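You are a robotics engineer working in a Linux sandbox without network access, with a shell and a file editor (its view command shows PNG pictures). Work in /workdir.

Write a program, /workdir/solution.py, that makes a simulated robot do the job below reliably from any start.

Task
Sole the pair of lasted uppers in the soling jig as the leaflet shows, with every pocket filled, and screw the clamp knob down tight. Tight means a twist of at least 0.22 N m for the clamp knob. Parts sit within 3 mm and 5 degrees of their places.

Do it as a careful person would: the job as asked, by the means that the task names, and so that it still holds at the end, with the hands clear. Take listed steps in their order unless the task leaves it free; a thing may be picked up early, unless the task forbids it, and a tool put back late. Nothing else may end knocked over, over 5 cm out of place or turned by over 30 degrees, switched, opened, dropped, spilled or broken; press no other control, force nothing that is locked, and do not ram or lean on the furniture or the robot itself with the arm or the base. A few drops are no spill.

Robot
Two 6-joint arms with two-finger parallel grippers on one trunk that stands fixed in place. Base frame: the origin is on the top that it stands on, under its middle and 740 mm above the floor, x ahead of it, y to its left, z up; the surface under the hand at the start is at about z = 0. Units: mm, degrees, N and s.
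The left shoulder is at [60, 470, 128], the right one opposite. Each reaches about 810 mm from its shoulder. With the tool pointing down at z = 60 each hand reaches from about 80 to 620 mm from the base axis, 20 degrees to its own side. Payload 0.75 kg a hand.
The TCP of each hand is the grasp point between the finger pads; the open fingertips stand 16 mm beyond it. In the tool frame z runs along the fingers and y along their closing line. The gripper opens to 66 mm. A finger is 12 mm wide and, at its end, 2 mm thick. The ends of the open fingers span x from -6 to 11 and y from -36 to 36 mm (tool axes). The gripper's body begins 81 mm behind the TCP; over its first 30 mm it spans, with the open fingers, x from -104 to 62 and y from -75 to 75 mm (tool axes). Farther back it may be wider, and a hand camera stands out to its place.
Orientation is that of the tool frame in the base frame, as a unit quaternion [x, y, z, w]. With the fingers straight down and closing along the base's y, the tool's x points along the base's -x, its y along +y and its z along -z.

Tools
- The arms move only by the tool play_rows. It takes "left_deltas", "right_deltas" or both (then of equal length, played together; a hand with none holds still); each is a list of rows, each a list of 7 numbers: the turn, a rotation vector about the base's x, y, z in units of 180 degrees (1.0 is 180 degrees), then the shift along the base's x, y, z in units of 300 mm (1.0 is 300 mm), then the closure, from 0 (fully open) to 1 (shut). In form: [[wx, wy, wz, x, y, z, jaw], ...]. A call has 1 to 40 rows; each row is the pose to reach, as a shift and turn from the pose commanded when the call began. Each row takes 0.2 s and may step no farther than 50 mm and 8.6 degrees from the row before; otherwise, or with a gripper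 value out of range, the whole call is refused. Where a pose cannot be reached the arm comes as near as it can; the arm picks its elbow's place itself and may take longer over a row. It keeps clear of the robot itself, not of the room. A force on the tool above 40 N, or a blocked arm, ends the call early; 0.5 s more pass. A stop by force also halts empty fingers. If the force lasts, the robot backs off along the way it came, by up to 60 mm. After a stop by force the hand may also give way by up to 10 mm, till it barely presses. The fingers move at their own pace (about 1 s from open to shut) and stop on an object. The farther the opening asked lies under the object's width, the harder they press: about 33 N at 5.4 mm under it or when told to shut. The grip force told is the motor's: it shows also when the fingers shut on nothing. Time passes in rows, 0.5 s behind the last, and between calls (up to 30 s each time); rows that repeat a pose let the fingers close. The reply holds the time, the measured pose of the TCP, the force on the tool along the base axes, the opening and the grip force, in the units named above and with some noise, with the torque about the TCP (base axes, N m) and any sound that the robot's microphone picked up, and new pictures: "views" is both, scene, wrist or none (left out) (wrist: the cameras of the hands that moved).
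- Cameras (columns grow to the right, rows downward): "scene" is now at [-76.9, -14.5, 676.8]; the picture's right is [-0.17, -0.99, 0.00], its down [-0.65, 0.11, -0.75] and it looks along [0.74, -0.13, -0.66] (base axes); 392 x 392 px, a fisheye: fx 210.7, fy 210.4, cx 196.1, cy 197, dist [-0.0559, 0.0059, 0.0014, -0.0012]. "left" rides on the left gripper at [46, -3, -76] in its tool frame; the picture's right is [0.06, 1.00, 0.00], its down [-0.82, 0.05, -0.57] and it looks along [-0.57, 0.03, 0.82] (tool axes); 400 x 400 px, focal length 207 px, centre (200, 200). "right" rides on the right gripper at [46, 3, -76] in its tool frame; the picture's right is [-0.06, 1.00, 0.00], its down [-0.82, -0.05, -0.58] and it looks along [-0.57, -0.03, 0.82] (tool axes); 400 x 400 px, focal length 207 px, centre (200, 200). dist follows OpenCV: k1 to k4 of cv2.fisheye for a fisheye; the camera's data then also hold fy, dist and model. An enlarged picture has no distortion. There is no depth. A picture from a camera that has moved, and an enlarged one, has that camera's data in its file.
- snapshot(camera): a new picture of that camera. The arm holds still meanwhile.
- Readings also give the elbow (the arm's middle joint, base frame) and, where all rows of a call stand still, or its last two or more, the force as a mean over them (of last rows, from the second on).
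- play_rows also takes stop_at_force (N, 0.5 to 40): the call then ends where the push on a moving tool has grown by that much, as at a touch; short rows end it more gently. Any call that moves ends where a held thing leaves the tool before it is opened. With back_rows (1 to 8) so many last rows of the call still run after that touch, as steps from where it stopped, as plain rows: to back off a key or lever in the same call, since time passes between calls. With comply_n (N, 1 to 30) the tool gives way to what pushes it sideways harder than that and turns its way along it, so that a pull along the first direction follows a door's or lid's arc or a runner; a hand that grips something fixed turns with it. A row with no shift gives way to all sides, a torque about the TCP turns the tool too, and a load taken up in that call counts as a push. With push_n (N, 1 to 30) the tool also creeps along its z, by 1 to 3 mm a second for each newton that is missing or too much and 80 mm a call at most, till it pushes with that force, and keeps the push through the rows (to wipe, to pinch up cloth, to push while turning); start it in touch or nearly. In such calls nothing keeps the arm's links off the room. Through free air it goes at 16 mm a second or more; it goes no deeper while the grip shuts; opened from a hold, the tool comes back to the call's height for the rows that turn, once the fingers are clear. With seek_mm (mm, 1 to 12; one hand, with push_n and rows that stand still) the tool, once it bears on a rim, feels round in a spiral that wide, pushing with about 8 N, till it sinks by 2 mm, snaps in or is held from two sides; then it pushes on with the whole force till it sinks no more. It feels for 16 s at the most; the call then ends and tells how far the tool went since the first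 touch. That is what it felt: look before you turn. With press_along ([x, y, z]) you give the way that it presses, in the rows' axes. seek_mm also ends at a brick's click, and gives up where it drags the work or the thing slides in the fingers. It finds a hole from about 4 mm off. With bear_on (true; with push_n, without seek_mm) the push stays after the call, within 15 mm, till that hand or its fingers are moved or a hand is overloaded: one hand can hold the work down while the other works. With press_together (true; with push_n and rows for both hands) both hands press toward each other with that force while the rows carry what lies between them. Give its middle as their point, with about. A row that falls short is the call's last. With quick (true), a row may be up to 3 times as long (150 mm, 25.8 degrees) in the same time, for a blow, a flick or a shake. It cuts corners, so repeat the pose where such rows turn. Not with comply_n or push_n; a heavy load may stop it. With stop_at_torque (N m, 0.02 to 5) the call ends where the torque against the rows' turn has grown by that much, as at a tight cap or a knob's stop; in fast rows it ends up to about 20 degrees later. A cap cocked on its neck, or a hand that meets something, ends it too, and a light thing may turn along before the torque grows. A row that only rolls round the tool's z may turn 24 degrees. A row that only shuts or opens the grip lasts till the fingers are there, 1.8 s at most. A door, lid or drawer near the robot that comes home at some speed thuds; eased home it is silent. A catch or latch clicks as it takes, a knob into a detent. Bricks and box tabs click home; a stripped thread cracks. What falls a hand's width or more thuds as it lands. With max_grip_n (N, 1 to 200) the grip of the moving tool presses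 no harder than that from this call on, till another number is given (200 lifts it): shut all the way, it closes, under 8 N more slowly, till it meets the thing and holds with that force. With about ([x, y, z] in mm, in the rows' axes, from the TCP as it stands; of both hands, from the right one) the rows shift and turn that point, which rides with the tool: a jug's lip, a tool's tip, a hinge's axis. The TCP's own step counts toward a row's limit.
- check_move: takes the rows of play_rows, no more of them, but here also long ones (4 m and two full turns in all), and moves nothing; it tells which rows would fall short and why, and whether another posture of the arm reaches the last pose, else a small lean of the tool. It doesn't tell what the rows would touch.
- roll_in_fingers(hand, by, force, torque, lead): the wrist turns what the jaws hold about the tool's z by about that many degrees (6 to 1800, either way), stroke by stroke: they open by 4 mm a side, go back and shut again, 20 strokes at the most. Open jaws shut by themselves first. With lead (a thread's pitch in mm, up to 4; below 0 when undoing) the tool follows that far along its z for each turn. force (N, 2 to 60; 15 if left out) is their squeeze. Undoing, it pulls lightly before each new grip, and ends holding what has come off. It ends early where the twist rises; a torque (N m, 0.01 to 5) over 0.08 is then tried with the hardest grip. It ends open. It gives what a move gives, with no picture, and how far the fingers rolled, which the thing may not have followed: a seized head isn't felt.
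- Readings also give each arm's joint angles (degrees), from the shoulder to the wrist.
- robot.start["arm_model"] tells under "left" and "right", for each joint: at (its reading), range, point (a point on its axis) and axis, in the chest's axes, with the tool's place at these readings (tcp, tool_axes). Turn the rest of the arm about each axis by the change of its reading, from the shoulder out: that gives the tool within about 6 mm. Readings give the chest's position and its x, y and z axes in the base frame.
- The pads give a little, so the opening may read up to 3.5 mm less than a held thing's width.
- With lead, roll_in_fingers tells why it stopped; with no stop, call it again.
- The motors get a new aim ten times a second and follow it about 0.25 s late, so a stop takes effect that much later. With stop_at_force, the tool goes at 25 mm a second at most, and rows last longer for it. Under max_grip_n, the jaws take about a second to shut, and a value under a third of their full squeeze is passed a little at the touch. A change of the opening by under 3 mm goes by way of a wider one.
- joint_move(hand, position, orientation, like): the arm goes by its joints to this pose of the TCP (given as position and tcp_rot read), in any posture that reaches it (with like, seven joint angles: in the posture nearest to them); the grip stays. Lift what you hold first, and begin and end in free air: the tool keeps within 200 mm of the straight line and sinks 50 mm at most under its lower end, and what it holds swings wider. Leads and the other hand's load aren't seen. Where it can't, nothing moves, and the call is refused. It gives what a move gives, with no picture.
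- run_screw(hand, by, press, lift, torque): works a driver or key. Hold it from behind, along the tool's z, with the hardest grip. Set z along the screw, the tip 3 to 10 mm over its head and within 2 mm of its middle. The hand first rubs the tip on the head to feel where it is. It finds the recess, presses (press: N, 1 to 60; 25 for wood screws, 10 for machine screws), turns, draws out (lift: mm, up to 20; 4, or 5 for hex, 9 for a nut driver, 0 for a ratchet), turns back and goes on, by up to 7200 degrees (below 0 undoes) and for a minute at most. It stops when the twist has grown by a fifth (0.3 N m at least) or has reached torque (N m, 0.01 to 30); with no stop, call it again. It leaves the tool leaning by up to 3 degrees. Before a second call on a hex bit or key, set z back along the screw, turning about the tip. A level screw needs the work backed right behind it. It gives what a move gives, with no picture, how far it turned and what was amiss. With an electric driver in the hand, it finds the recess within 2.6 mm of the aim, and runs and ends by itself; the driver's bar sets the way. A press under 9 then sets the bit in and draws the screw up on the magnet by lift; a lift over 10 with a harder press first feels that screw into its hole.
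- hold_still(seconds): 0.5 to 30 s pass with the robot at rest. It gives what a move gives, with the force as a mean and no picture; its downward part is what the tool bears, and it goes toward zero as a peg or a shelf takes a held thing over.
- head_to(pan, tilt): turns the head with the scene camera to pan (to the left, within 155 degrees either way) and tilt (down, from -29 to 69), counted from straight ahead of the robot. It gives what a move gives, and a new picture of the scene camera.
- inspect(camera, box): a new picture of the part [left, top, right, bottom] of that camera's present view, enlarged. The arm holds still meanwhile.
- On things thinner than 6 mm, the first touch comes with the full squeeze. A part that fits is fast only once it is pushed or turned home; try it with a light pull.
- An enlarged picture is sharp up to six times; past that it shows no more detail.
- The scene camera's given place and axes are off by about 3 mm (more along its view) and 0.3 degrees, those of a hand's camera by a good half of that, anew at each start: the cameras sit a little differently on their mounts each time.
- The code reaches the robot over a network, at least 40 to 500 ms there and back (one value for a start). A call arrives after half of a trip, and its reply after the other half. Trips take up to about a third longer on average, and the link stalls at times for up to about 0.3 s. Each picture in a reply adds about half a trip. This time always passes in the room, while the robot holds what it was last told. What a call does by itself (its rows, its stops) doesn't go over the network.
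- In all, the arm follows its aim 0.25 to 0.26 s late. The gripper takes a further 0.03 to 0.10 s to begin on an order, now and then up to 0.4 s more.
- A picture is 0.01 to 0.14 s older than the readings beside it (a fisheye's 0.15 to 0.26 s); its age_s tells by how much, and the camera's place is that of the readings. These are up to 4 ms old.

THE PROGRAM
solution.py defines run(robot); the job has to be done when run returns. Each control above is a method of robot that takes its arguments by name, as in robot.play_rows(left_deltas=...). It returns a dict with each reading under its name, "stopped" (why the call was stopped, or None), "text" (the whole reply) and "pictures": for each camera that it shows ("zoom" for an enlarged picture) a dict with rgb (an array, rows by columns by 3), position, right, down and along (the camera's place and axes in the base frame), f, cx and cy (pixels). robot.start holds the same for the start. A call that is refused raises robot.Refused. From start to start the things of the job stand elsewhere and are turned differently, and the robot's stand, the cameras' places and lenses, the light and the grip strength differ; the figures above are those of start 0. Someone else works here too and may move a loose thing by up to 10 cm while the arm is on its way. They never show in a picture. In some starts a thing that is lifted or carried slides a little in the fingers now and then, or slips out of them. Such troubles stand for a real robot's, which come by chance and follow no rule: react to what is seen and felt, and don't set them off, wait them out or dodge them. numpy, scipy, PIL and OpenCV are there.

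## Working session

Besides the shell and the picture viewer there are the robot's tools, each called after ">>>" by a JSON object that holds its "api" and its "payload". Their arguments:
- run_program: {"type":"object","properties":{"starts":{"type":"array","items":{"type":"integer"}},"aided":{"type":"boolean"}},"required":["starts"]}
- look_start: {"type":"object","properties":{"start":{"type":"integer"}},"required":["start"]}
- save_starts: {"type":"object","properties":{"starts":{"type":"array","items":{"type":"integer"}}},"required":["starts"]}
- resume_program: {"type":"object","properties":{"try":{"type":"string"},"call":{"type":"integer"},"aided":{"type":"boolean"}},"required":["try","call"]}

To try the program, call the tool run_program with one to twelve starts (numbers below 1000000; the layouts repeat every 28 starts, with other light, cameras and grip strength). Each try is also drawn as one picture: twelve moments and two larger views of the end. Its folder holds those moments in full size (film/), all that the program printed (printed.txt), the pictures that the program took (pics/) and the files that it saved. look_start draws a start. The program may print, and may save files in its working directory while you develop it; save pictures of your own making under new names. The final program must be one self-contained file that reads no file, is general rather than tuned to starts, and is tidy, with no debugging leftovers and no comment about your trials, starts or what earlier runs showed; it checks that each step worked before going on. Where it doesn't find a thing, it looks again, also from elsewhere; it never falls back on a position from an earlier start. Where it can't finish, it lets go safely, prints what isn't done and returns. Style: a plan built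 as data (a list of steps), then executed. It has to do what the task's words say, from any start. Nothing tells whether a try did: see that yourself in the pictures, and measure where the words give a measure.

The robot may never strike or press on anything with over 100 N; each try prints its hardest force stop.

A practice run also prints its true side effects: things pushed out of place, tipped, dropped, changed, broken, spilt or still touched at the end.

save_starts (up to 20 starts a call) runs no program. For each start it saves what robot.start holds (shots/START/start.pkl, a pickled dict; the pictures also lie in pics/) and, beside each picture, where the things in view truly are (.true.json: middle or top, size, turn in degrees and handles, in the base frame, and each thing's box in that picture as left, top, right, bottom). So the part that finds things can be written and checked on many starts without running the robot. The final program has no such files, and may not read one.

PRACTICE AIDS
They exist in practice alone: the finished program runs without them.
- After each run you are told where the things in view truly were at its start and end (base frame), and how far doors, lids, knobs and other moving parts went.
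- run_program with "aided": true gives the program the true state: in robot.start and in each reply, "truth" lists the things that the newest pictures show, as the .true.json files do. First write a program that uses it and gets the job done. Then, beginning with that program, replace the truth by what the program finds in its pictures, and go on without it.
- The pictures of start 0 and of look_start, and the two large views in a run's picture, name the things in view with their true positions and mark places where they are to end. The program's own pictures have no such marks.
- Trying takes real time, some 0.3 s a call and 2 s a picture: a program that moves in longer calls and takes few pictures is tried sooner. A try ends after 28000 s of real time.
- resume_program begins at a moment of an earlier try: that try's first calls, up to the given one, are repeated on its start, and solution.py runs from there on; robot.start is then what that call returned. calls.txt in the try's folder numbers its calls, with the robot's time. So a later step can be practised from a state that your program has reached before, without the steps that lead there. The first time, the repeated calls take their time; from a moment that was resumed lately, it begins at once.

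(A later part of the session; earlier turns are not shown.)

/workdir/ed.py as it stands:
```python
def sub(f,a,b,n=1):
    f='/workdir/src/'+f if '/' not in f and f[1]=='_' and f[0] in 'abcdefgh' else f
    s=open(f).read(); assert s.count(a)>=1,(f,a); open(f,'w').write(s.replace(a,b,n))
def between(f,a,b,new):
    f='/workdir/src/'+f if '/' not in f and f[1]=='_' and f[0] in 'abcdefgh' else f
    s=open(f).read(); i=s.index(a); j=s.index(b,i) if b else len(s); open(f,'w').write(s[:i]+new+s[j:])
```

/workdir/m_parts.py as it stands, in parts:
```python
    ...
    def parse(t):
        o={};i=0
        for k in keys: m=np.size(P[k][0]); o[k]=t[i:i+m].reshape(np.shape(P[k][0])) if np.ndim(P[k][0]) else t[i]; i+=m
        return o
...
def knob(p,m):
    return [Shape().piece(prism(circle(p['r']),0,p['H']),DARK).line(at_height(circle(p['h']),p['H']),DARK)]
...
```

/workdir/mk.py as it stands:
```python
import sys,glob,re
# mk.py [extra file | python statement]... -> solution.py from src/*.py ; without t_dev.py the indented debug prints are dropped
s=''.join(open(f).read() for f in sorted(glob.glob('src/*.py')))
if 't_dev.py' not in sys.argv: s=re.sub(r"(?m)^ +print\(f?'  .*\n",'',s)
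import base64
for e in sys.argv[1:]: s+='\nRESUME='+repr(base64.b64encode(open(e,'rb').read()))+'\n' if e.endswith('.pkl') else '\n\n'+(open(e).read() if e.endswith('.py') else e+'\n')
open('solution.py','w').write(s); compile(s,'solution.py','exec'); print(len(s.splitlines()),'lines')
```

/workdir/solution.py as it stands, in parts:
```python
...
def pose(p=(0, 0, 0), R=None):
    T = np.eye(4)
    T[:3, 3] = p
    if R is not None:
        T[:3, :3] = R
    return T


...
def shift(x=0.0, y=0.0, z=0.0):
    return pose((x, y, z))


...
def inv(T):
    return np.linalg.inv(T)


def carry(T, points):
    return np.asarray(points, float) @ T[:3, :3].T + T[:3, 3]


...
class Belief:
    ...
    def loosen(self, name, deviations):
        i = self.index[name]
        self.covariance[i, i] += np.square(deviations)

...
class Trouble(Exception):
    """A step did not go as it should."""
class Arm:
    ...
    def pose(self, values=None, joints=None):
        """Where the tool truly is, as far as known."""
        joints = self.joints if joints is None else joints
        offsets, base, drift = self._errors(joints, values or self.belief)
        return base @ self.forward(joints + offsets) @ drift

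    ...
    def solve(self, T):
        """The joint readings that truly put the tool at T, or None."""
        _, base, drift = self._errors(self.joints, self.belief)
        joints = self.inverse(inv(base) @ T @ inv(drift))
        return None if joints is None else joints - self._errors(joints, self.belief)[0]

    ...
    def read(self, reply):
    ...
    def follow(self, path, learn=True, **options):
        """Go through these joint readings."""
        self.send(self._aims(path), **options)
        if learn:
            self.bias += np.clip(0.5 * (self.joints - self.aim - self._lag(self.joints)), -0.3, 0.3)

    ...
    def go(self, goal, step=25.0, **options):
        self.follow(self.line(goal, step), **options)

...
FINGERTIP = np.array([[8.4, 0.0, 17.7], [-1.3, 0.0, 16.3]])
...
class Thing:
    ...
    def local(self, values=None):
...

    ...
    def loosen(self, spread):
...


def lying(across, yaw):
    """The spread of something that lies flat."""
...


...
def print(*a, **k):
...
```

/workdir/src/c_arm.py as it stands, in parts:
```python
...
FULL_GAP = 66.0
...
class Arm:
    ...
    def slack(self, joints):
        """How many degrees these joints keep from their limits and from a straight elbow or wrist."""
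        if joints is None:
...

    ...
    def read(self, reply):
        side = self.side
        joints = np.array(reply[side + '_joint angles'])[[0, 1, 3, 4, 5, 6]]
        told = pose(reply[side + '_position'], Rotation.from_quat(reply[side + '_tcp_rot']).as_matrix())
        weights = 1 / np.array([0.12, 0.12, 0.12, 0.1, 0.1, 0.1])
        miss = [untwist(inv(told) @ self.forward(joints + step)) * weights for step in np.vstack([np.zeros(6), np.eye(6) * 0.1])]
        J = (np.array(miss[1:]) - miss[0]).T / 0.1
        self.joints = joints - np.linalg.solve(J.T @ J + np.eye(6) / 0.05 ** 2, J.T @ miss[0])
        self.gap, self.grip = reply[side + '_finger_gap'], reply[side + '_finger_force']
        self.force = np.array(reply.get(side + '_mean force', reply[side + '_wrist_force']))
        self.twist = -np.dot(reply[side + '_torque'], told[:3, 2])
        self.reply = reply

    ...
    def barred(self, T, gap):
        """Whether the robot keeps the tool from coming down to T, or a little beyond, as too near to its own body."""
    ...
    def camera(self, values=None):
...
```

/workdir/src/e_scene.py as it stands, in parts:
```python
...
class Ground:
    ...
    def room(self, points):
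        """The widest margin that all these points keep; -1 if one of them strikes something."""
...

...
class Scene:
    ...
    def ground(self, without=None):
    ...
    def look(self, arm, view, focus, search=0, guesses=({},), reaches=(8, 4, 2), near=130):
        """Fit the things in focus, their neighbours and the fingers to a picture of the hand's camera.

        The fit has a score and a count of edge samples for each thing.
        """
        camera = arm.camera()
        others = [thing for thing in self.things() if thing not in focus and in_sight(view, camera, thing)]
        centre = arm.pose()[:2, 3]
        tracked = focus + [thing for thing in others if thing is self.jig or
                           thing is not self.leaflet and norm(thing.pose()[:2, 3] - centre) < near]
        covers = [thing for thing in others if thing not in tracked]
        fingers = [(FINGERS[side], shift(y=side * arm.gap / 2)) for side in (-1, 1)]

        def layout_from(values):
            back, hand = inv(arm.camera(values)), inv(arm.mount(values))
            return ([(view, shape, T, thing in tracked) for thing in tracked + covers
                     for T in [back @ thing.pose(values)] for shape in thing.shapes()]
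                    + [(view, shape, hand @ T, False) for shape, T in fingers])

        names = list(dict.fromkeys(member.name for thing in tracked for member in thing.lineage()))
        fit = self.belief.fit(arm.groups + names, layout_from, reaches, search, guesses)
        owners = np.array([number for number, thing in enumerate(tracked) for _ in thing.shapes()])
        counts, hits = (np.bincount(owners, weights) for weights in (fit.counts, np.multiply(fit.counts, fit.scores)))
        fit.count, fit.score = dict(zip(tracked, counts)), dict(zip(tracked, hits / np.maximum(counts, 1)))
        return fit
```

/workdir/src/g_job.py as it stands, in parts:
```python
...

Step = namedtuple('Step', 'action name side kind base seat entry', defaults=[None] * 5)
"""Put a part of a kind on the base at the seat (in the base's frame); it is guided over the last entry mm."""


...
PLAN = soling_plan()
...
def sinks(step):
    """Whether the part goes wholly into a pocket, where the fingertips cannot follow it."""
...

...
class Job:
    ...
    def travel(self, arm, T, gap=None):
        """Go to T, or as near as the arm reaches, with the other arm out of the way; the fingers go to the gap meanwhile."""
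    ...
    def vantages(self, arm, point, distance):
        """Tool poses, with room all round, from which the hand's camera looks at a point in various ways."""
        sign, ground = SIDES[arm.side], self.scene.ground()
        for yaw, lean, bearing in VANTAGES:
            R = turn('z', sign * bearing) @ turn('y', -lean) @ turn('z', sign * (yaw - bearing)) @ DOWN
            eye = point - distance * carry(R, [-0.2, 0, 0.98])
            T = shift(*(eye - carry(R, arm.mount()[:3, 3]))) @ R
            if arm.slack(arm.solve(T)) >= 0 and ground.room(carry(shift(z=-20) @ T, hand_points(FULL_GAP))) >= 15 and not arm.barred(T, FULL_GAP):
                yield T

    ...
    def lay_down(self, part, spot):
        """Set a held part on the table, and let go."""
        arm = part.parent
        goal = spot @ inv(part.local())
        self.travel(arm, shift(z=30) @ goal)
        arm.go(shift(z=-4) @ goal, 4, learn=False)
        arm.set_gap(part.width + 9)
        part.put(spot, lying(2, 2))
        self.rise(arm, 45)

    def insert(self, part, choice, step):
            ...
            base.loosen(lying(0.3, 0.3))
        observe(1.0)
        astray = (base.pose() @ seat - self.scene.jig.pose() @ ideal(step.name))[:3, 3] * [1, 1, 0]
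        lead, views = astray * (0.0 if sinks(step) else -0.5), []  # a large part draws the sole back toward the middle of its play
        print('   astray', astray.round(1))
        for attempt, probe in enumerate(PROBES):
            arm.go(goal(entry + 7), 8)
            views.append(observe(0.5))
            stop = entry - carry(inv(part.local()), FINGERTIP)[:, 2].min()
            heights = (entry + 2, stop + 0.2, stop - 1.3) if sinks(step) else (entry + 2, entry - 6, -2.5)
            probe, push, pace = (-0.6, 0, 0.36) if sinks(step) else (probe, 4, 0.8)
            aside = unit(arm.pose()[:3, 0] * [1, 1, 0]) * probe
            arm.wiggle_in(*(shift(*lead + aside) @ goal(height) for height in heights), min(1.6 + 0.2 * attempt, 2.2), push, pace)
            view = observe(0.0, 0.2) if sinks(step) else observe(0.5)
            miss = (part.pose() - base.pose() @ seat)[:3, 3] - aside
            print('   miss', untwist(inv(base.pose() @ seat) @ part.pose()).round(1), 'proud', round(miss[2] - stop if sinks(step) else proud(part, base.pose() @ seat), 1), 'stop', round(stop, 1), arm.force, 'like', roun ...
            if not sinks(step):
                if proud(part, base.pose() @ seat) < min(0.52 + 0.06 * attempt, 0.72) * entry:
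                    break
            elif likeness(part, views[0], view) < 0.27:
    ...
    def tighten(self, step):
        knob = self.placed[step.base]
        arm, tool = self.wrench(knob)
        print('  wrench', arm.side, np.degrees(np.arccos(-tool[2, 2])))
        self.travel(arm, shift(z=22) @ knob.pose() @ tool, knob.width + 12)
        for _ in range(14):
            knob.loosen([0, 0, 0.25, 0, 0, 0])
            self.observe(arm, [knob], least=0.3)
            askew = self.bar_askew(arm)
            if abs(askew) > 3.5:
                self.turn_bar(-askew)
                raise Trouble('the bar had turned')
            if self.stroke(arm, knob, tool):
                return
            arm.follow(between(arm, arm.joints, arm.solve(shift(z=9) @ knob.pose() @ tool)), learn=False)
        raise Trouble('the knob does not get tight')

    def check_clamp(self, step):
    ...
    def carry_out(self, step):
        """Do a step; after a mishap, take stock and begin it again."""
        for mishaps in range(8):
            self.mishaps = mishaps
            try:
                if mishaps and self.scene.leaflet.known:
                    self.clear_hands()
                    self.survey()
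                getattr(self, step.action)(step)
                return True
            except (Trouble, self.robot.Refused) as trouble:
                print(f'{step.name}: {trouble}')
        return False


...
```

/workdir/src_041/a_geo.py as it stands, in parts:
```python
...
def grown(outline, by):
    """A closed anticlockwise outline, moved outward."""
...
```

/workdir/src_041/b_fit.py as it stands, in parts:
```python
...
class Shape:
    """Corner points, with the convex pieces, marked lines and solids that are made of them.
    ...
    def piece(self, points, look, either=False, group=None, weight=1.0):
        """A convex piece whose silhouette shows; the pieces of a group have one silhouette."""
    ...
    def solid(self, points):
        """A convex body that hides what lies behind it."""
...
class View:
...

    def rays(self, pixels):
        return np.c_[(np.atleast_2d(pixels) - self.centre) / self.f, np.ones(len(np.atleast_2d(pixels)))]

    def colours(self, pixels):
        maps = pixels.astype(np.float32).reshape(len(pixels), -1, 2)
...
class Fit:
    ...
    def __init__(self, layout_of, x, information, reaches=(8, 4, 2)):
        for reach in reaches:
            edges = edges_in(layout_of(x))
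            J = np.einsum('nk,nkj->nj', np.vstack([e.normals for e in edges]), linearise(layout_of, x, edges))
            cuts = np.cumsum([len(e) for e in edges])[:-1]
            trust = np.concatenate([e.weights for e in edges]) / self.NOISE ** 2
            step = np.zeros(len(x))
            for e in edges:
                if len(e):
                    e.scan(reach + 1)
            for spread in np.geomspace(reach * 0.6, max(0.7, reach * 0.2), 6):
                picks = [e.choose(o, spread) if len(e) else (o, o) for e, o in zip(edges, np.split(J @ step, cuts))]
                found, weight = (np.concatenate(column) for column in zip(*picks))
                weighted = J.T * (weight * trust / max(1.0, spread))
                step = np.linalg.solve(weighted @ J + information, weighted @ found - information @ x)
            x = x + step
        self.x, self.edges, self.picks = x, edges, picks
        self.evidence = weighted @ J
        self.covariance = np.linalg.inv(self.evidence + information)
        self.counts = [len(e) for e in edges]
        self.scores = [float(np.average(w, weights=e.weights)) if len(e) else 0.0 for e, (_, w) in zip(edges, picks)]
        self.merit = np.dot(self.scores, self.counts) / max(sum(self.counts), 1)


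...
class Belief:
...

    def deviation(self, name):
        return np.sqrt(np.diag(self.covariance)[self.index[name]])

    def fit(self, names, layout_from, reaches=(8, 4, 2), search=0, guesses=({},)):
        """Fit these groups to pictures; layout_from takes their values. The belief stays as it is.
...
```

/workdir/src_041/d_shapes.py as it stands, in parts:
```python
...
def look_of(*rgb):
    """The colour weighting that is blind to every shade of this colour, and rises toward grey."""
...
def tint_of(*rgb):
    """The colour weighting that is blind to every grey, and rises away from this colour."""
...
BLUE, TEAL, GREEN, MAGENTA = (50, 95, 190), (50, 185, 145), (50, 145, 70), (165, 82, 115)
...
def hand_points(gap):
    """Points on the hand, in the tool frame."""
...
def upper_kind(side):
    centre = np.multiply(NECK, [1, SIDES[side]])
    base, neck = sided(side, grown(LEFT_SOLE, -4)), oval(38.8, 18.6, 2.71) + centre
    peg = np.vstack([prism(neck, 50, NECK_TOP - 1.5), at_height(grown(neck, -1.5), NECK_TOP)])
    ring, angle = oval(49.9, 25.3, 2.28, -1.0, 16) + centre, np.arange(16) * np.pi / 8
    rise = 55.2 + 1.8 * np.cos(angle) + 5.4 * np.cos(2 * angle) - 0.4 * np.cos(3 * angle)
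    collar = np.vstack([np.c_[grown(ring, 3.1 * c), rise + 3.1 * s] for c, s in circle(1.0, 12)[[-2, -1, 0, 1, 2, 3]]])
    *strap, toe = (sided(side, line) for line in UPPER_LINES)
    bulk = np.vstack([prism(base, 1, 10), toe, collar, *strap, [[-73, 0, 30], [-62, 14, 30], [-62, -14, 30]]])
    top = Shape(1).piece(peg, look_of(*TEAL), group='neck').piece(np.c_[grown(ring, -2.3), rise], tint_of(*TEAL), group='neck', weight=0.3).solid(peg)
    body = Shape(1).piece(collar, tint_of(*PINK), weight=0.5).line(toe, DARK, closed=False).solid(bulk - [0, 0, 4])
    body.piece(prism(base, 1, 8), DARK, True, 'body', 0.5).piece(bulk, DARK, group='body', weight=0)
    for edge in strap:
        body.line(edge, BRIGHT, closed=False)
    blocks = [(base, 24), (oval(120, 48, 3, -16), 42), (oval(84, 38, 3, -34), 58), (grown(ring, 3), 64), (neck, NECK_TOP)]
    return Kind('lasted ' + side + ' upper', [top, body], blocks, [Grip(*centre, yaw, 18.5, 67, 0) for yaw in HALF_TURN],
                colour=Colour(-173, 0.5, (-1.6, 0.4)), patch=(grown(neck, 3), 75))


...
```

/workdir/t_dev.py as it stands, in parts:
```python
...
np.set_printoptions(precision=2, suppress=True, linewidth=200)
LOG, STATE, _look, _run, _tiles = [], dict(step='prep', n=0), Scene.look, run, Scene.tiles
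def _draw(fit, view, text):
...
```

```bash
cd /workdir; cp -r src src_045; cat > _e1.py <<'EOF'
from ed import *
sub('g_job.py', '''        goal = spot @ inv(part.local())
        self.travel(arm, shift(z=30) @ goal)
        arm.go(shift(z=-4) @ goal, 4, learn=False)
''', '''        goal = spot @ inv(part.local())
        self.travel(arm, shift(z=30) @ goal)
        arm.go(shift(z=-min(4, carry(goal, FINGERTIP)[:, 2].min() + 1.5)) @ goal, 4, learn=False)
''')
sub('g_job.py', '''            stop = entry - carry(inv(part.local()), FINGERTIP)[:, 2].min()
''', '''            stop = entry - carry(inv(part.local()), FINGERTIP)[:, 2].min()
            if sinks(step) and attempt and stop > entry - 0.5:
                raise Trouble(f'the {part.kind.name} sits too deep in the fingers')
''')
sub('g_job.py', '''            arm.follow(between(arm, arm.joints, arm.solve(shift(z=9) @ knob.pose() @ tool)), learn=False)
''', '''            arm.follow(between(arm, arm.joints, arm.solve(shift(z=9) @ knob.pose() @ tool)), learn=False)
            self.belief.loosen(arm.groups[1], lying(1, 0))  # a stroke may shift the joints within their play
''')
EOF
python _e1.py; python mk.py; python - <<'EOF'
import ast,re,builtins
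s=open('/workdir/solution.py').read(); t=ast.parse(s)
# unused names: assigned in a function and never loaded; module-level names and methods never referenced
for f in ast.walk(t):
    if isinstance(f,ast.FunctionDef):
        st={n.id for n in ast.walk(f) if isinstance(n,ast.Name) and isinstance(n.ctx,ast.Store)}|{a.arg for a in f.args.args}
        ld={n.id for n in ast.walk(f) if isinstance(n,ast.Name) and isinstance(n.ctx,ast.Load)}
        u=st-ld-{'_','self'}
        if u: print('unused in',f.name,u)
        if len(re.findall(r'\b'+f.name+r'\b',s))<2 and not f.name.startswith('__'): print('never used',f.name)
for n in t.body:
    if isinstance(n,ast.Assign):
        for x in ast.walk(n):
            if isinstance(x,ast.Name) and isinstance(x.ctx,ast.Store) and len(re.findall(r'\b'+x.id+r'\b',s))<2: print('unused const',x.id)
attrs={}
for n in ast.walk(t):
    if isinstance(n,ast.Attribute): attrs.setdefault(n.attr,set()).add(type(n.ctx).__name__)
print('attrs stored only',[a for a,c in attrs.items() if c=={'Store'}])
print([l for l in s.split('\n') if 'print(' in l]); print(max(map(len,s.split('\n'))), sum(len(l)>140 for l in s.split('\n')))
print([l.strip()[:120] for l in s.split('\n') if '#' in l and '-----' not in l])
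EOF
head -20 solution.py
```

```text
1963 lines
never used run
never used rays
never used deviation
unused in prepare {'step'}
unused in clear_hands {'step'}
attrs stored only ['edges', 'picks', 'grip', 'count']
["                print(f'{step.name}: {trouble}')", "            print('Not done:', ', '.join(step.name for step in PLAN[number:-1]))"]
150 2
['# kinematics', '# readings', '# moves', '# pictures', 'ROUGH = 3.4  # a grip that costs this much or more only serves to move a part about the table', '# from the head', '# from a hand', 'SEATED = [0.4, 0.4, 0.2, 0.1, 0.1, 0.3]  # how closely a part keeps to its seat', "PROBES = (0, 0, 1.5, -1.5, 0, 2.5, -2.5, 0)  # offsets along the camera's line of sight, where it judges worst", "STROKE, PITCH, TIGHT = 300.0, 1.25, 0.42  # the twist that counts as tight leaves room for the wrist's friction", "(-30, 28, -90), (0, 5, 0), (90, 5, 0), (-90, 5, 0), (180, 5, 0))  # the left hand's yaw, lean and the lean's bearing", '# getting about', '# finding things', '# picking and placing', 'lead, views = astray * (0.0 if sinks(step) else -0.5), []  # a large part draws the sole back toward the middle of its p', '# tightening', 'self.belief.loosen(arm.groups[1], lying(1, 0))  # a stroke may shift the joints within their play', '# when something goes wrong']
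import re
from collections import namedtuple
from functools import cache
from itertools import cycle, islice, product

import cv2
import numpy as np
from scipy.optimize import linprog
from scipy.spatial import ConvexHull
from scipy.spatial.transform import Rotation


# ---------------------------------------------------------------- geometry (mm; poses are 4 x 4)

def pose(p=(0, 0, 0), R=None):
    T = np.eye(4)
    T[:3, 3] = p
    if R is not None:
        T[:3, :3] = R
    return T
```

```bash
cd /workdir; cat > _e1.py <<'EOF'
from ed import *
sub('b_fit.py', '''    def rays(self, pixels):
        return np.c_[(np.atleast_2d(pixels) - self.centre) / self.f, np.ones(len(np.atleast_2d(pixels)))]

''', '')
sub('b_fit.py', '''    def deviation(self, name):
        return np.sqrt(np.diag(self.covariance)[self.index[name]])

''', '')
sub('b_fit.py', '''        self.x, self.edges, self.picks = x, edges, picks
        self.evidence = weighted @ J
        self.covariance = np.linalg.inv(self.evidence + information)
''', '''        self.edges, self.picks = edges, picks  #dev
        self.x, self.covariance = x, np.linalg.inv(weighted @ J + information)
''')
sub('c_arm.py', '''        self.gap, self.grip = reply[side + '_finger_gap'], reply[side + '_finger_force']
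''', '''        self.gap = reply[side + '_finger_gap']
        self.grip = reply[side + '_finger_force']  #dev
''')
sub('e_scene.py', '''        fit.count, fit.score = dict(zip(tracked, counts)), dict(zip(tracked, hits / np.maximum(counts, 1)))
''', '''        fit.count = dict(zip(tracked, counts))  #dev
        fit.score = dict(zip(tracked, hits / np.maximum(counts, 1)))
''')
sub('e_scene.py', '''        """Fit the things in focus, their neighbours and the fingers to a picture of the hand's camera.

        The fit has a score and a count of edge samples for each thing.
        """
''', '''        """Fit the things in focus and their neighbours to a picture of the hand's camera; the fit has a score for each."""
''')
sub('a_geo.py', 'import re\n', '''"""Sole a pair of lasted uppers in the soling jig, and screw the clamp knob down.

PLAN lists the steps in the leaflet's order, and Job carries them out. The head's camera finds the parts. Each grip and
each placing is then guided by the hand's camera: outlines of the parts are laid on its pictures, which corrects both
where the things are and where the arm is. Every step is checked; after a mishap the table is surveyed anew.
"""
import re
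''')
sub('g_job.py', '''Step = namedtuple('Step', 'action name side kind base seat entry', defaults=[None] * 5)
"""Put a part of a kind on the base at the seat (in the base's frame); it is guided over the last entry mm."""
''', '''# A placing step puts a part of a kind on the base at the seat (in the base's frame), guiding it over the last entry mm.
Step = namedtuple('Step', 'action name side kind base seat entry', defaults=[None] * 5)
''')
sub('g_job.py', '''            if arm.slack(arm.solve(T)) >= 0 and ground.room(carry(shift(z=-20) @ T, hand_points(FULL_GAP))) >= 15 and not arm.barred(T, FULL_GAP):
''', '''            roomy = ground.room(carry(shift(z=-20) @ T, hand_points(FULL_GAP))) >= 15
            if roomy and arm.slack(arm.solve(T)) >= 0 and not arm.barred(T, FULL_GAP):
''')
sub('d_shapes.py', '''    top = Shape(1).piece(peg, look_of(*TEAL), group='neck').piece(np.c_[grown(ring, -2.3), rise], tint_of(*TEAL), group='neck', weight=0.3).solid(peg)
''', '''    top = Shape(1).piece(peg, look_of(*TEAL), group='neck').solid(peg)
    top.piece(np.c_[grown(ring, -2.3), rise], tint_of(*TEAL), group='neck', weight=0.3)
''')
sub('mk.py', '''s=re.sub(r"(?m)^ +print\\(f?'  .*\\n",'',s)''', '''s=re.sub(r"(?m)^ +print\\(f?'  .*\\n|^.*#dev\\n",'',s)''')
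sub('t_dev.py', "LOG, STATE,", "Belief.deviation = lambda self, name: np.sqrt(np.diag(self.covariance)[self.index[name]])\nLOG, STATE,")
EOF
python _e1.py; python mk.py t_dev.py; python mk.py; grep -n "dev\b\|evidence\|\.grip\b\|\.count\b\|\.picks\|\.edges" solution.py; sed -n '/def insert/,/def feels_flush/p' solution.py; python -c "
import solution; print(len(solution.PLAN), [s.name for s in solution.PLAN])"; awk 'length>135' solution.py | cut -c1-160
```

```text
2080 lines
1960 lines
    def insert(self, part, choice, step):
        """Work a held part into its seat, and let go. A part that sinks goes in gently, till the fingertips meet the rim."""
        arm, base, entry = choice.arm, self.placed[step.base], step.entry
        seat = step.seat @ turn('z', choice.place_turn)

        def goal(height):
            return shift(z=height) @ base.pose() @ seat @ inv(part.local())

        def observe(slide, least=0.4):
            part.loosen(free(slide, 0 if part.kind.round else slide * part.kind.length / 100))
            return self.observe(arm, [part, base], least=least)

        self.travel(arm, goal(entry + 30))
        if base is not self.scene.jig:
            base.loosen(lying(0.3, 0.3))
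        observe(1.0)
        astray = (base.pose() @ seat - self.scene.jig.pose() @ ideal(step.name))[:3, 3] * [1, 1, 0]
        lead, views = astray * (0.0 if sinks(step) else -0.5), []  # a large part draws the sole back toward the middle of its play
        for attempt, probe in enumerate(PROBES):
            arm.go(goal(entry + 7), 8)
            views.append(observe(0.5))
            stop = entry - carry(inv(part.local()), FINGERTIP)[:, 2].min()
            if sinks(step) and attempt and stop > entry - 0.5:
                raise Trouble(f'the {part.kind.name} sits too deep in the fingers')
            heights = (entry + 2, stop + 0.2, stop - 1.3) if sinks(step) else (entry + 2, entry - 6, -2.5)
            probe, push, pace = (-0.6, 0, 0.36) if sinks(step) else (probe, 4, 0.8)
            aside = unit(arm.pose()[:3, 0] * [1, 1, 0]) * probe
            arm.wiggle_in(*(shift(*lead + aside) @ goal(height) for height in heights), min(1.6 + 0.2 * attempt, 2.2), push, pace)
            view = observe(0.0, 0.2) if sinks(step) else observe(0.5)
            miss = (part.pose() - base.pose() @ seat)[:3, 3] - aside
            if not sinks(step):
                if proud(part, base.pose() @ seat) < min(0.52 + 0.06 * attempt, 0.72) * entry:
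                    break
            elif likeness(part, views[0], view) < 0.27:
                raise Trouble(f'the {part.kind.name} has swung in the fingers')
            elif miss[2] < min(stop + 1.8, entry - max(2.5 - 0.5 * attempt, 1.5)) and norm(miss[:2]) < 2.2:
                break
            lead -= [*np.clip(0.5 * miss[:2], -1.5, 1.5), 0.8 * (attempt < 4 and norm(miss[:2]) < 1.2)]
        else:
            raise Trouble(f'the {part.kind.name} does not go into its place')
        arm.set_gap(part.width + 5)
        part.put(seat, [0.6, 0.6, 2.5, 2, 2, 1.5], base)
        part.unsure = True

    def feels_flush(self, part, choice):
24 ['finding the things', 'left outsole', 'right outsole', 'left midsole', 'right midsole', 'left arch shank', 'right arch shank', 'left heel light', 'right heel light', 'left heel pad', 'left outer pad', 'left inner pad', 'right heel pad', 'right outer pad', 'right inner pad', 'left upper', 'right upper', 'left cap', 'right cap', 'press bar', 'clamp knob', 'tightening', 'checking the clamp', 'clearing the hands']
    return Kind(side + ' outsole', [shape], [(outline, OUTSOLE_FLOOR), (band(outline, inner), 9)], sole_grips(2.8, 2.5, 2.9, OUTSOLE_FLOOR),
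    return Kind(side + ' midsole', [shape], [(outline, MIDSOLE_BED), (band(outline, inner), 23)], sole_grips(2.6, 13, 3.5, MIDSOLE_BED),
            spots = [spot @ turn('z', t) for spot in free_spots(ground, part.kind, (220, 0.5 * arm.shoulder[1])) for t in part.kind.turns]
```

```bash
cd /workdir; python - <<'EOF'
from ed import *
sub('g_job.py', "except (Trouble, self.robot.Refused) as trouble:", "except (Trouble, ValueError, self.robot.Refused) as trouble:")
EOF
python mk.py; rm -rf src_046; cp -r src src_046; cp solution.py solution_046.txt; md5sum solution.py
```

```text
1960 lines
f744b05ce665d26412b663daa4fbcfc7  solution.py
```

>>> {"api": "run_program", "payload": {"starts": [20,21,22,23,24,25,26,27,93,94,95,96]}}

```text
start 20: the program ran to its end; ended at 1367 s after 526 calls; force stops 0; side effects: none; picture: runs/046_start20/film.png
truly, at the start (base frame, mm): left outsole middle [386.0, 129.0, 5.0], turned 12.0 degrees; left midsole middle [399.0, 275.0, 11.0], turned 20.0 degrees; lasted left upper middle [221.0, 375.0, 41.0], turned -74.0 degrees; cushion pad middle [313.0, 394.0, 5.0], turned 119.0 degrees; heel light middle [179.0, 247.0, 5.0], turned -102.0 degrees; arch shank middle [256.0, 119.0, 5.0], turned 87.0 degrees; press cap middle [205.0, 181.0, 9.0], turned -17.0 degrees; right outsole middle [379.0, -275.0, 5.0], turned -6.0 degrees; right midsole middle [397.0, -366.0, 11.0], turned 0.0 degrees; lasted right upper middle [476.0, -526.0, 41.0], turned -155.0 degrees; cushion pad middle [166.0, -68.0, 5.0], turned 19.0 degrees; arch shank middle [579.0, -346.0, 5.0], turned -169.0 degrees; press cap middle [142.0, -195.0, 9.0], turned -57.0 degrees; press bar middle [573.0, -410.0, 6.0], turned -176.0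 degrees; clamp knob middle [142.0, -281.0, 9.0], turned -63.0 degrees; soling leaflet middle [589.0, -84.0, 133.0], turned -91.0 degrees
truly, at the end (base frame, mm): left midsole middle [362.0, -10.0, 27.0], turned 0.0 degrees; lasted left upper middle [362.0, -10.0, 73.0], turned 0.0 degrees; cushion pad middle [402.0, -1.0, 27.0], turned 165.0 degrees; cushion pad middle [308.0, -8.0, 27.0], turned -35.0 degrees; arch shank middle [367.0, -9.0, 27.0], turned 180.0 degrees; press cap middle [319.0, -9.0, 116.0], turned -180.0 degrees; right outsole middle [362.0, -130.0, 16.0], turned 0.0 degrees; right midsole middle [363.0, -130.0, 27.0], turned 0.0 degrees; lasted right upper middle [363.0, -129.0, 73.0], turned 0.0 degrees; press cap middle [320.0, -130.0, 115.0], turned -179.0 degrees; press bar middle [319.0, -70.0, 131.0], turned -90.0 degrees; clamp knob middle [319.0, -70.0, 146.0], turned 89.0 degrees
right outsole: the right outsole is not where it should be

start 21: the program ran to its end; ended at 1482 s after 510 calls; force stops 0; side effects: none; picture: runs/046_start21/film.png
truly, at the start (base frame, mm): left outsole middle [436.0, 165.0, 5.0], turned -5.0 degrees; left midsole middle [588.0, 327.0, 11.0], turned 106.0 degrees; lasted left upper middle [307.0, 461.0, 41.0], turned -104.0 degrees; cushion pad middle [354.0, 231.0, 5.0], turned 152.0 degrees; cushion pad middle [236.0, 290.0, 5.0], turned -132.0 degrees; cushion pad middle [330.0, 338.0, 5.0], turned 119.0 degrees; heel light middle [259.0, -45.0, 5.0], turned -121.0 degrees; arch shank middle [283.0, 252.0, 5.0], turned -113.0 degrees; press cap middle [157.0, 71.0, 9.0], turned -153.0 degrees; right outsole middle [420.0, -220.0, 5.0], turned -7.0 degrees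; right midsole middle [445.0, -312.0, 11.0], turned 5.0 degrees; lasted right upper middle [443.0, -460.0, 41.0], turned -80.0 degrees; cushion pad middle [234.0, -183.0, 5.0], turned 166.0 degrees; heel light middle [203.0, -127.0, 5.0], turned -34.0 degrees; arch shank middle [572.0, -300.0, 5.0], turned -31.0 degrees; press cap middle [200.0, -293.0, 9.0], turned 152.0 degrees
truly, at the end (base frame, mm): left outsole middle [412.0, 40.0, 16.0], turned 0.0 degrees; left midsole middle [413.0, 40.0, 27.0], turned 0.0 degrees; lasted left upper middle [413.0, 40.0, 73.0], turned 0.0 degrees; cushion pad middle [453.0, 27.0, 27.0], turned -157.0 degrees; cushion pad middle [453.0, 49.0, 27.0], turned -13.0 degrees; cushion pad middle [359.0, 41.0, 27.0], turned -130.0 degrees; arch shank middle [417.0, 41.0, 27.0], turned 0.0 degrees; press cap middle [370.0, 40.0, 116.0], turned -1.0 degrees; right outsole middle [413.0, -80.0, 16.0], turned 0.0 degrees; right midsole middle [413.0, -80.0, 27.0], turned 0.0 degrees; lasted right upper middle [413.0, -80.0, 73.0], turned 0.0 degrees; press cap middle [370.0, -82.0, 115.0], turned 1.0 degrees; press bar middle [369.0, -20.0, 131.0], turned -90.0 degrees; clamp knob middle [368.0, -20.0, 146.0], turned 163.0 degrees

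start 22: the program ran to its end; ended at 2657 s after 961 calls; force stops 0; side effects: none; picture: runs/046_start22/film.png
truly, at the start (base frame, mm): left outsole middle [437.0, 174.0, 5.0], turned 0.0 degrees; left midsole middle [564.0, 325.0, 11.0], turned 174.0 degrees; lasted left upper middle [554.0, 410.0, 41.0], turned 175.0 degrees; cushion pad middle [292.0, -197.0, 5.0], turned 33.0 degrees; cushion pad middle [461.0, 116.0, 5.0], turned -3.0 degrees; cushion pad middle [254.0, 77.0, 5.0], turned 176.0 degrees; heel light middle [297.0, 185.0, 5.0], turned -132.0 degrees; arch shank middle [248.0, 179.0, 5.0], turned 22.0 degrees; press cap middle [345.0, 456.0, 9.0], turned 89.0 degrees; right outsole middle [227.0, -304.0, 5.0], turned -138.0 degrees; right midsole middle [408.0, -306.0, 11.0], turned 151.0 degrees; lasted right upper middle [484.0, -421.0, 41.0], turned -5.0 degrees; cushion pad middle [366.0, -175.0, 5.0], turned -168.0 degrees; heel light middle [644.0, -308.0, 5.0], turned 173.0 degrees; arch shank middle [341.0, -421.0, 5.0], turned 56.0 degrees; press cap middle [170.0, 12.0, 9.0], turned -2.0 degrees
truly, at the end (base frame, mm): left outsole middle [412.0, 41.0, 16.0], turned 0.0 degrees; left midsole middle [413.0, 40.0, 27.0], turned 0.0 degrees; lasted left upper middle [413.0, 40.0, 73.0], turned 0.0 degrees; press cap middle [370.0, 41.0, 116.0], turned 180.0 degrees; right midsole middle [413.0, -80.0, 27.0], turned -1.0 degrees; lasted right upper middle [413.0, -80.0, 73.0], turned -1.0 degrees; press cap middle [371.0, -80.0, 116.0], turned 0.0 degrees; press bar middle [369.0, -20.0, 131.0], turned 90.0 degrees; clamp knob middle [365.0, -12.0, 154.0], turned -13.0 degrees
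right outsole: the move ended early: stopped in row 10 (right hand): the held thing left the tool; the commanded pose is now the measured one
left inner pad: the cushion pad does not go into its place
left inner pad: the cushion pad does not go into its place
right outer pad: the move ended early: the arm fell short
left upper: the move ended early: the arm fell short
clamp knob: the clamp knob is not where it should be
clamp knob: the clamp knob is not where it should be
clamp knob: no clamp knob is in sight
clamp knob: no clamp knob is in sight
clamp knob: no clamp knob is in sight
clamp knob: no clamp knob is in sight
clamp knob: no clamp knob is in sight
clamp knob: no clamp knob is in sight
Not done: clamp knob, tightening, checking the clamp

start 23: the program ran to its end; ended at 1609 s after 530 calls; force stops 0; side effects: none; picture: runs/046_start23/film.png
truly, at the start (base frame, mm): left outsole middle [421.0, 168.0, 5.0], turned -172.0 degrees; left midsole middle [427.0, 270.0, 11.0], turned 10.0 degrees; lasted left upper middle [492.0, 438.0, 41.0], turned 74.0 degrees; cushion pad middle [291.0, -55.0, 5.0], turned -52.0 degrees; cushion pad middle [220.0, 382.0, 5.0], turned -18.0 degrees; arch shank middle [297.0, 411.0, 5.0], turned 45.0 degrees; press cap middle [239.0, 129.0, 9.0], turned -4.0 degrees; right outsole middle [410.0, -215.0, 5.0], turned 168.0 degrees; right midsole middle [515.0, -349.0, 11.0], turned -32.0 degrees; lasted right upper middle [399.0, -515.0, 41.0], turned -7.0 degrees; cushion pad middle [182.0, -418.0, 5.0], turned -36.0 degrees; cushion pad middle [324.0, -393.0, 5.0], turned 173.0 degrees; cushion pad middle [296.0, -353.0, 5.0], turned 74.0 degrees; heel light middle [245.0, -251.0, 5.0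], turned -80.0 degrees; arch shank middle [141.0, -365.0, 5.0], turned -122.0 degrees; press cap middle [95.0, 31.0, 9.0], turned -111.0 degrees
truly, at the end (base frame, mm): left outsole middle [412.0, 40.0, 16.0], turned 0.0 degrees; left midsole middle [412.0, 40.0, 27.0], turned 0.0 degrees; lasted left upper middle [411.0, 40.0, 73.0], turned 0.0 degrees; arch shank middle [416.0, 41.0, 26.0], turned 180.0 degrees; press cap middle [368.0, 41.0, 115.0], turned 180.0 degrees; right outsole middle [413.0, -80.0, 16.0], turned 0.0 degrees; right midsole middle [413.0, -80.0, 27.0], turned 0.0 degrees; lasted right upper middle [413.0, -80.0, 73.0], turned 0.0 degrees; press cap middle [369.0, -81.0, 116.0], turned 1.0 degrees; press bar middle [368.0, -20.0, 131.0], turned 90.0 degrees; clamp knob middle [369.0, -20.0, 146.0], turned -101.0 degrees

start 24: the program ran to its end; ended at 1513 s after 588 calls; force stops 0; side effects: none; picture: runs/046_start24/film.png
truly, at the start (base frame, mm): left outsole middle [430.0, 178.0, 5.0], turned -1.0 degrees; left midsole middle [432.0, 310.0, 11.0], turned 124.0 degrees; lasted left upper middle [267.0, 470.0, 41.0], turned -36.0 degrees; cushion pad middle [267.0, 217.0, 5.0], turned -132.0 degrees; cushion pad middle [177.0, 240.0, 5.0], turned -95.0 degrees; arch shank middle [511.0, 452.0, 5.0], turned 25.0 degrees; press cap middle [150.0, -212.0, 9.0], turned 107.0 degrees; right outsole middle [380.0, -210.0, 5.0], turned -11.0 degrees; right midsole middle [452.0, -350.0, 11.0], turned 6.0 degrees; lasted right upper middle [498.0, -474.0, 41.0], turned 35.0 degrees; cushion pad middle [243.0, 50.0, 5.0], turned -163.0 degrees; cushion pad middle [283.0, -387.0, 5.0], turned -56.0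 degrees; heel light middle [229.0, -88.0, 5.0], turned -128.0 degrees; arch shank middle [315.0, -479.0, 5.0], turned 79.0 degrees; press cap middle [259.0, 130.0, 9.0], turned -60.0 degrees; press bar middle [637.0, -332.0, 6.0], turned -92.0 degrees
truly, at the end (base frame, mm): left outsole middle [412.0, 41.0, 16.0], turned 0.0 degrees; left midsole middle [413.0, 40.0, 27.0], turned 0.0 degrees; lasted left upper middle [412.0, 40.0, 73.0], turned 0.0 degrees; press cap middle [369.0, -81.0, 115.0], turned -178.0 degrees; right midsole middle [413.0, -80.0, 27.0], turned 0.0 degrees; lasted right upper middle [412.0, -80.0, 73.0], turned 1.0 degrees; press cap middle [369.0, 42.0, 116.0], turned 179.0 degrees; press bar middle [369.0, -20.0, 131.0], turned -90.0 degrees; clamp knob middle [369.0, -20.0, 146.0], turned -155.0 degrees
left outsole: the left outsole is not where it should be
press bar: the fingers do not get down round the press bar

start 25: the program ran to its end; ended at 1636 s after 584 calls; force stops 0; side effects: none; picture: runs/046_start25/film.png
truly, at the start (base frame, mm): left outsole middle [318.0, 233.0, 5.0], turned -12.0 degrees; left midsole middle [438.0, 446.0, 11.0], turned -173.0 degrees; lasted left upper middle [327.0, 357.0, 41.0], turned -1.0 degrees; cushion pad middle [435.0, 218.0, 5.0], turned 158.0 degrees; heel light middle [201.0, 332.0, 5.0], turned 15.0 degrees; arch shank middle [232.0, 484.0, 5.0], turned 32.0 degrees; press cap middle [94.0, 179.0, 9.0], turned -10.0 degrees; right outsole middle [342.0, -170.0, 5.0], turned -2.0 degrees; right midsole middle [423.0, -259.0, 11.0], turned -2.0 degrees; lasted right upper middle [579.0, -347.0, 41.0], turned -6.0 degrees; cushion pad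 middle [198.0, 14.0, 5.0], turned -169.0 degrees; cushion pad middle [244.0, -255.0, 5.0], turned -113.0 degrees; heel light middle [295.0, -228.0, 5.0], turned 84.0 degrees; press cap middle [216.0, -100.0, 9.0], turned 13.0 degrees; press bar middle [284.0, -420.0, 6.0], turned -58.0 degrees; clamp knob middle [51.0, -84.0, 9.0], turned 39.0 degrees
truly, at the end (base frame, mm): left outsole middle [363.0, 90.0, 16.0], turned 0.0 degrees; left midsole middle [363.0, 90.0, 27.0], turned 1.0 degrees; lasted left upper middle [364.0, 90.0, 73.0], turned 1.0 degrees; cushion pad middle [404.0, 100.0, 27.0], turned 144.0 degrees; arch shank middle [368.0, 91.0, 27.0], turned 1.0 degrees; press cap middle [321.0, 89.0, 116.0], turned 0.0 degrees; right outsole middle [362.0, -30.0, 16.0], turned 0.0 degrees; right midsole middle [363.0, -30.0, 27.0], turned 0.0 degrees; lasted right upper middle [362.0, -30.0, 73.0], turned 0.0 degrees; press cap middle [320.0, -31.0, 115.0], turned 1.0 degrees; press bar middle [319.0, 30.0, 131.0], turned -89.0 degrees; clamp knob middle [318.0, 30.0, 146.0], turned -19.0 degrees; left cavity frame middle [388.0, -789.0, 14.0], turned -90.0 degrees

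start 26: the program ran to its end; ended at 1601 s after 545 calls; force stops 0; side effects: none; picture: runs/046_start26/film.png
truly, at the start (base frame, mm): left outsole middle [410.0, 197.0, 5.0], turned -3.0 degrees; left midsole middle [395.0, 293.0, 11.0], turned -12.0 degrees; lasted left upper middle [527.0, 435.0, 41.0], turned -94.0 degrees; cushion pad middle [239.0, -10.0, 5.0], turned -29.0 degrees; cushion pad middle [353.0, 411.0, 5.0], turned -70.0 degrees; cushion pad middle [275.0, 286.0, 5.0], turned -109.0 degrees; heel light middle [216.0, 198.0, 5.0], turned 172.0 degrees; arch shank middle [282.0, 480.0, 5.0], turned 51.0 degrees; press cap middle [80.0, 204.0, 9.0], turned 162.0 degrees; right outsole middle [407.0, -231.0, 5.0], turned 2.0 degrees; right midsole middle [460.0, -321.0, 11.0], turned -5.0 degrees; lasted right upper middle [459.0, -458.0, 41.0], turned -98.0 degrees; cushion pad middle [266.0, -313.0, 5.0], turned 112.0 degrees; heel light middle [247.0, -393.0, 5.0], turned -125.0 degrees; press cap middle [155.0, -12.0, 9.0], turned -15.0 degrees; press bar middle [594.0, -373.0, 6.0], turned -76.0 degrees
truly, at the end (base frame, mm): left midsole middle [412.0, 40.0, 27.0], turned 0.0 degrees; lasted left upper middle [411.0, 40.0, 73.0], turned 0.0 degrees; press cap middle [367.0, 40.0, 115.0], turned 0.0 degrees; right outsole middle [412.0, -80.0, 16.0], turned 0.0 degrees; right midsole middle [412.0, -80.0, 27.0], turned 0.0 degrees; lasted right upper middle [413.0, -79.0, 73.0], turned 0.0 degrees; press cap middle [370.0, -80.0, 116.0], turned -178.0 degrees; press bar middle [368.0, -20.0, 131.0], turned 91.0 degrees; clamp knob middle [369.0, -20.0, 146.0], turned 49.0 degrees
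tightening: the fingers did not close well on the knob

start 27: the program ran to its end; ended at 1561 s after 608 calls; force stops 0; side effects: none; picture: runs/046_start27/film.png
truly, at the start (base frame, mm): left outsole middle [409.0, 187.0, 5.0], turned 2.0 degrees; left midsole middle [463.0, 270.0, 11.0], turned -2.0 degrees; lasted left upper middle [482.0, 384.0, 41.0], turned -154.0 degrees; cushion pad middle [277.0, 116.0, 5.0], turned 42.0 degrees; cushion pad middle [374.0, 340.0, 5.0], turned -12.0 degrees; arch shank middle [220.0, 242.0, 5.0], turned 96.0 degrees; press cap middle [284.0, 236.0, 9.0], turned 161.0 degrees; right outsole middle [423.0, -204.0, 5.0], turned -1.0 degrees; right midsole middle [449.0, -441.0, 11.0], turned 88.0 degrees; lasted right upper middle [66.0, -176.0, 41.0], turned -65.0 degrees; cushion pad middle [306.0, -378.0, 5.0], turned 107.0 degrees; cushion pad middle [328.0, -421.0, 5.0], turned -30.0 degrees; heel light middle [238.0, -326.0, 5.0], turned -170.0 degrees; arch shank middle [203.0, -417.0, 5.0], turned -126.0 degrees; press cap middle [364.0, -322.0, 9.0], turned -145.0 degrees; press bar middle [638.0, -319.0, 6.0], turned -6.0 degrees
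truly, at the end (base frame, mm): left midsole middle [412.0, 41.0, 27.0], turned 0.0 degrees; lasted left upper middle [412.0, 40.0, 73.0], turned 1.0 degrees; cushion pad middle [452.0, 50.0, 26.0], turned 77.0 degrees; press cap middle [368.0, 41.0, 115.0], turned 1.0 degrees; right outsole middle [412.0, -80.0, 17.0], turned 0.0 degrees; right midsole middle [412.0, -80.0, 27.0], turned 0.0 degrees; lasted right upper middle [412.0, -79.0, 73.0], turned 0.0 degrees; press bar middle [368.0, -20.0, 131.0], turned 90.0 degrees; clamp knob middle [369.0, -20.0, 146.0], turned 61.0 degrees
right arch shank: the arch shank does not go into its place

start 93: the program ran to its end; ended at 1440 s after 557 calls; force stops 0; side effects: none; picture: runs/046_start93/film.png
truly, at the start (base frame, mm): left outsole middle [441.0, 173.0, 5.0], turned 7.0 degrees; left midsole middle [447.0, 291.0, 11.0], turned 0.0 degrees; cushion pad middle [585.0, 256.0, 5.0], turned -87.0 degrees; cushion pad middle [250.0, 56.0, 5.0], turned 102.0 degrees; cushion pad middle [241.0, 125.0, 5.0], turned 23.0 degrees; press cap middle [112.0, 167.0, 9.0], turned -66.0 degrees; right outsole middle [449.0, -197.0, 5.0], turned 3.0 degrees; right midsole middle [486.0, -371.0, 11.0], turned 89.0 degrees; lasted right upper middle [288.0, -469.0, 41.0], turned -57.0 degrees; cushion pad middle [452.0, -259.0, 5.0], turned -180.0 degrees; cushion pad middle [229.0, -270.0, 5.0], turned 179.0 degrees; heel light middle [347.0, -323.0, 5.0], turned -93.0 degrees; press cap middle [295.0, -302.0, 9.0], turned 98.0 degrees; press bar middle [612.0, -370.0, 6.0], turned -105.0 degrees; clamp knob middle [258.0, -136.0, 9.0], turned 174.0 degrees; soling leaflet middle [642.0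, -20.0, 133.0], turned -90.0 degrees
truly, at the end (base frame, mm): left outsole middle [413.0, 41.0, 16.0], turned 0.0 degrees; left midsole middle [413.0, 41.0, 27.0], turned 0.0 degrees; lasted left upper middle [413.0, 40.0, 73.0], turned 0.0 degrees; cushion pad middle [359.0, 42.0, 27.0], turned 90.0 degrees; cushion pad middle [453.0, 49.0, 27.0], turned 84.0 degrees; arch shank middle [418.0, 42.0, 27.0], turned 179.0 degrees; press cap middle [370.0, 42.0, 116.0], turned 179.0 degrees; right outsole middle [413.0, -80.0, 16.0], turned 0.0 degrees; right midsole middle [413.0, -80.0, 27.0], turned 0.0 degrees; lasted right upper middle [413.0, -79.0, 73.0], turned 0.0 degrees; press bar middle [369.0, -20.0, 131.0], turned -90.0 degrees; clamp knob middle [369.0, -20.0, 146.0], turned -14.0 degrees
left outsole: the left outsole is not where it should be

start 94: the program ran to its end; ended at 1610 s after 685 calls; force stops 0; side effects: none; picture: runs/046_start94/film.png
truly, at the start (base frame, mm): left outsole middle [343.0, 159.0, 5.0], turned 1.0 degrees; left midsole middle [266.0, 308.0, 11.0], turned 180.0 degrees; lasted left upper middle [411.0, 448.0, 41.0], turned 68.0 degrees; heel light middle [193.0, 42.0, 5.0], turned -170.0 degrees; press cap middle [157.0, 188.0, 9.0], turned -144.0 degrees; right outsole middle [292.0, -214.0, 5.0], turned 171.0 degrees; right midsole middle [556.0, -373.0, 11.0], turned 71.0 degrees; lasted right upper middle [277.0, -498.0, 41.0], turned -86.0 degrees; cushion pad middle [247.0, -381.0, 5.0], turned 90.0 degrees; heel light middle [457.0, -277.0, 5.0], turned -84.0 degrees; arch shank middle [109.0, -357.0, 5.0], turned 91.0 degrees; press cap middle [53.0, -327.0, 9.0], turned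 -147.0 degrees; press bar middle [398.0, -447.0, 6.0], turned 109.0 degrees; clamp knob middle [138.0, 116.0, 9.0], turned -62.0 degrees; soling leaflet middle [547.0, -18.0, 133.0], turned -91.0 degrees
truly, at the end (base frame, mm): left outsole middle [313.0, 41.0, 16.0], turned 0.0 degrees; left midsole middle [313.0, 41.0, 27.0], turned 0.0 degrees; lasted left upper middle [314.0, 41.0, 73.0], turned 0.0 degrees; press cap middle [271.0, 42.0, 116.0], turned 0.0 degrees; right outsole middle [313.0, -80.0, 16.0], turned 0.0 degrees; right midsole middle [313.0, -80.0, 27.0], turned -1.0 degrees; lasted right upper middle [313.0, -80.0, 73.0], turned -1.0 degrees; press cap middle [270.0, -80.0, 115.0], turned 0.0 degrees; press bar middle [269.0, -20.0, 131.0], turned -90.0 degrees; clamp knob middle [268.0, -20.0, 146.0], turned -37.0 degrees; left cavity frame middle [338.0, -839.0, 14.0], turned -90.0 degrees
right cap: the press cap is not where it should be

start 95: the program ran to its end; ended at 1533 s after 600 calls; force stops 0; side effects: none; picture: runs/046_start95/film.png
truly, at the start (base frame, mm): left outsole middle [396.0, 86.0, 5.0], turned 180.0 degrees; left midsole middle [495.0, 204.0, 11.0], turned 168.0 degrees; lasted left upper middle [287.0, 230.0, 41.0], turned -100.0 degrees; cushion pad middle [302.0, 428.0, 5.0], turned -166.0 degrees; heel light middle [233.0, -27.0, 5.0], turned 132.0 degrees; arch shank middle [81.0, 201.0, 5.0], turned 92.0 degrees; press cap middle [52.0, 107.0, 9.0], turned 26.0 degrees; right outsole middle [381.0, -243.0, 5.0], turned 1.0 degrees; right midsole middle [353.0, -344.0, 11.0], turned 4.0 degrees; lasted right upper middle [459.0, -521.0, 41.0], turned 108.0 degrees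; cushion pad middle [257.0, -407.0, 5.0], turned 5.0 degrees; cushion pad middle [237.0, -292.0, 5.0], turned -72.0 degrees; heel light middle [25.0, -305.0, 5.0], turned -88.0 degrees; arch shank middle [48.0, -199.0, 5.0], turned 139.0 degrees; press cap middle [260.0, -476.0, 9.0], turned 24.0 degrees; press bar middle [591.0, -435.0, 6.0], turned -39.0 degrees
truly, at the end (base frame, mm): left outsole middle [363.0, -10.0, 16.0], turned 0.0 degrees; left midsole middle [363.0, -10.0, 27.0], turned 0.0 degrees; lasted left upper middle [362.0, -11.0, 73.0], turned 0.0 degrees; press cap middle [319.0, -10.0, 116.0], turned 0.0 degrees; right outsole middle [363.0, -131.0, 16.0], turned 0.0 degrees; right midsole middle [363.0, -131.0, 27.0], turned 0.0 degrees; lasted right upper middle [364.0, -130.0, 73.0], turned 0.0 degrees; press bar middle [319.0, -70.0, 131.0], turned -90.0 degrees; clamp knob middle [318.0, -70.0, 146.0], turned 108.0 degrees
right heel pad: the cushion pad has swung in the fingers

start 96: the program ran to its end; ended at 1345 s after 530 calls; force stops 0; side effects: none; picture: runs/046_start96/film.png
truly, at the start (base frame, mm): left outsole middle [422.0, 166.0, 5.0], turned -6.0 degrees; left midsole middle [162.0, 279.0, 11.0], turned -90.0 degrees; lasted left upper middle [498.0, 326.0, 41.0], turned 57.0 degrees; cushion pad middle [332.0, 255.0, 5.0], turned 36.0 degrees; cushion pad middle [374.0, 353.0, 5.0], turned 122.0 degrees; cushion pad middle [243.0, 29.0, 5.0], turned 176.0 degrees; arch shank middle [292.0, 192.0, 5.0], turned -127.0 degrees; press cap middle [246.0, 263.0, 9.0], turned 107.0 degrees; right outsole middle [399.0, -200.0, 5.0], turned 3.0 degrees; right midsole middle [415.0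, -298.0, 11.0], turned -7.0 degrees; lasted right upper middle [342.0, -488.0, 41.0], turned 76.0 degrees; cushion pad middle [306.0, -373.0, 5.0], turned 123.0 degrees; cushion pad middle [215.0, -343.0, 5.0], turned -29.0 degrees; heel light middle [272.0, -203.0, 5.0], turned 178.0 degrees; press cap middle [115.0, 92.0, 9.0], turned 122.0 degrees; press bar middle [577.0, -460.0, 6.0], turned -101.0 degrees
truly, at the end (base frame, mm): left midsole middle [413.0, 41.0, 27.0], turned 0.0 degrees; lasted left upper middle [413.0, 40.0, 73.0], turned 0.0 degrees; press cap middle [369.0, 42.0, 116.0], turned 1.0 degrees; right outsole middle [413.0, -80.0, 16.0], turned 0.0 degrees; right midsole middle [413.0, -80.0, 27.0], turned 0.0 degrees; lasted right upper middle [413.0, -79.0, 73.0], turned 0.0 degrees; press cap middle [370.0, -80.0, 115.0], turned 1.0 degrees; press bar middle [369.0, -21.0, 131.0], turned -90.0 degrees; clamp knob middle [368.0, -20.0, 146.0], turned 35.0 degrees
right upper: the lasted right upper is not where it should be
```

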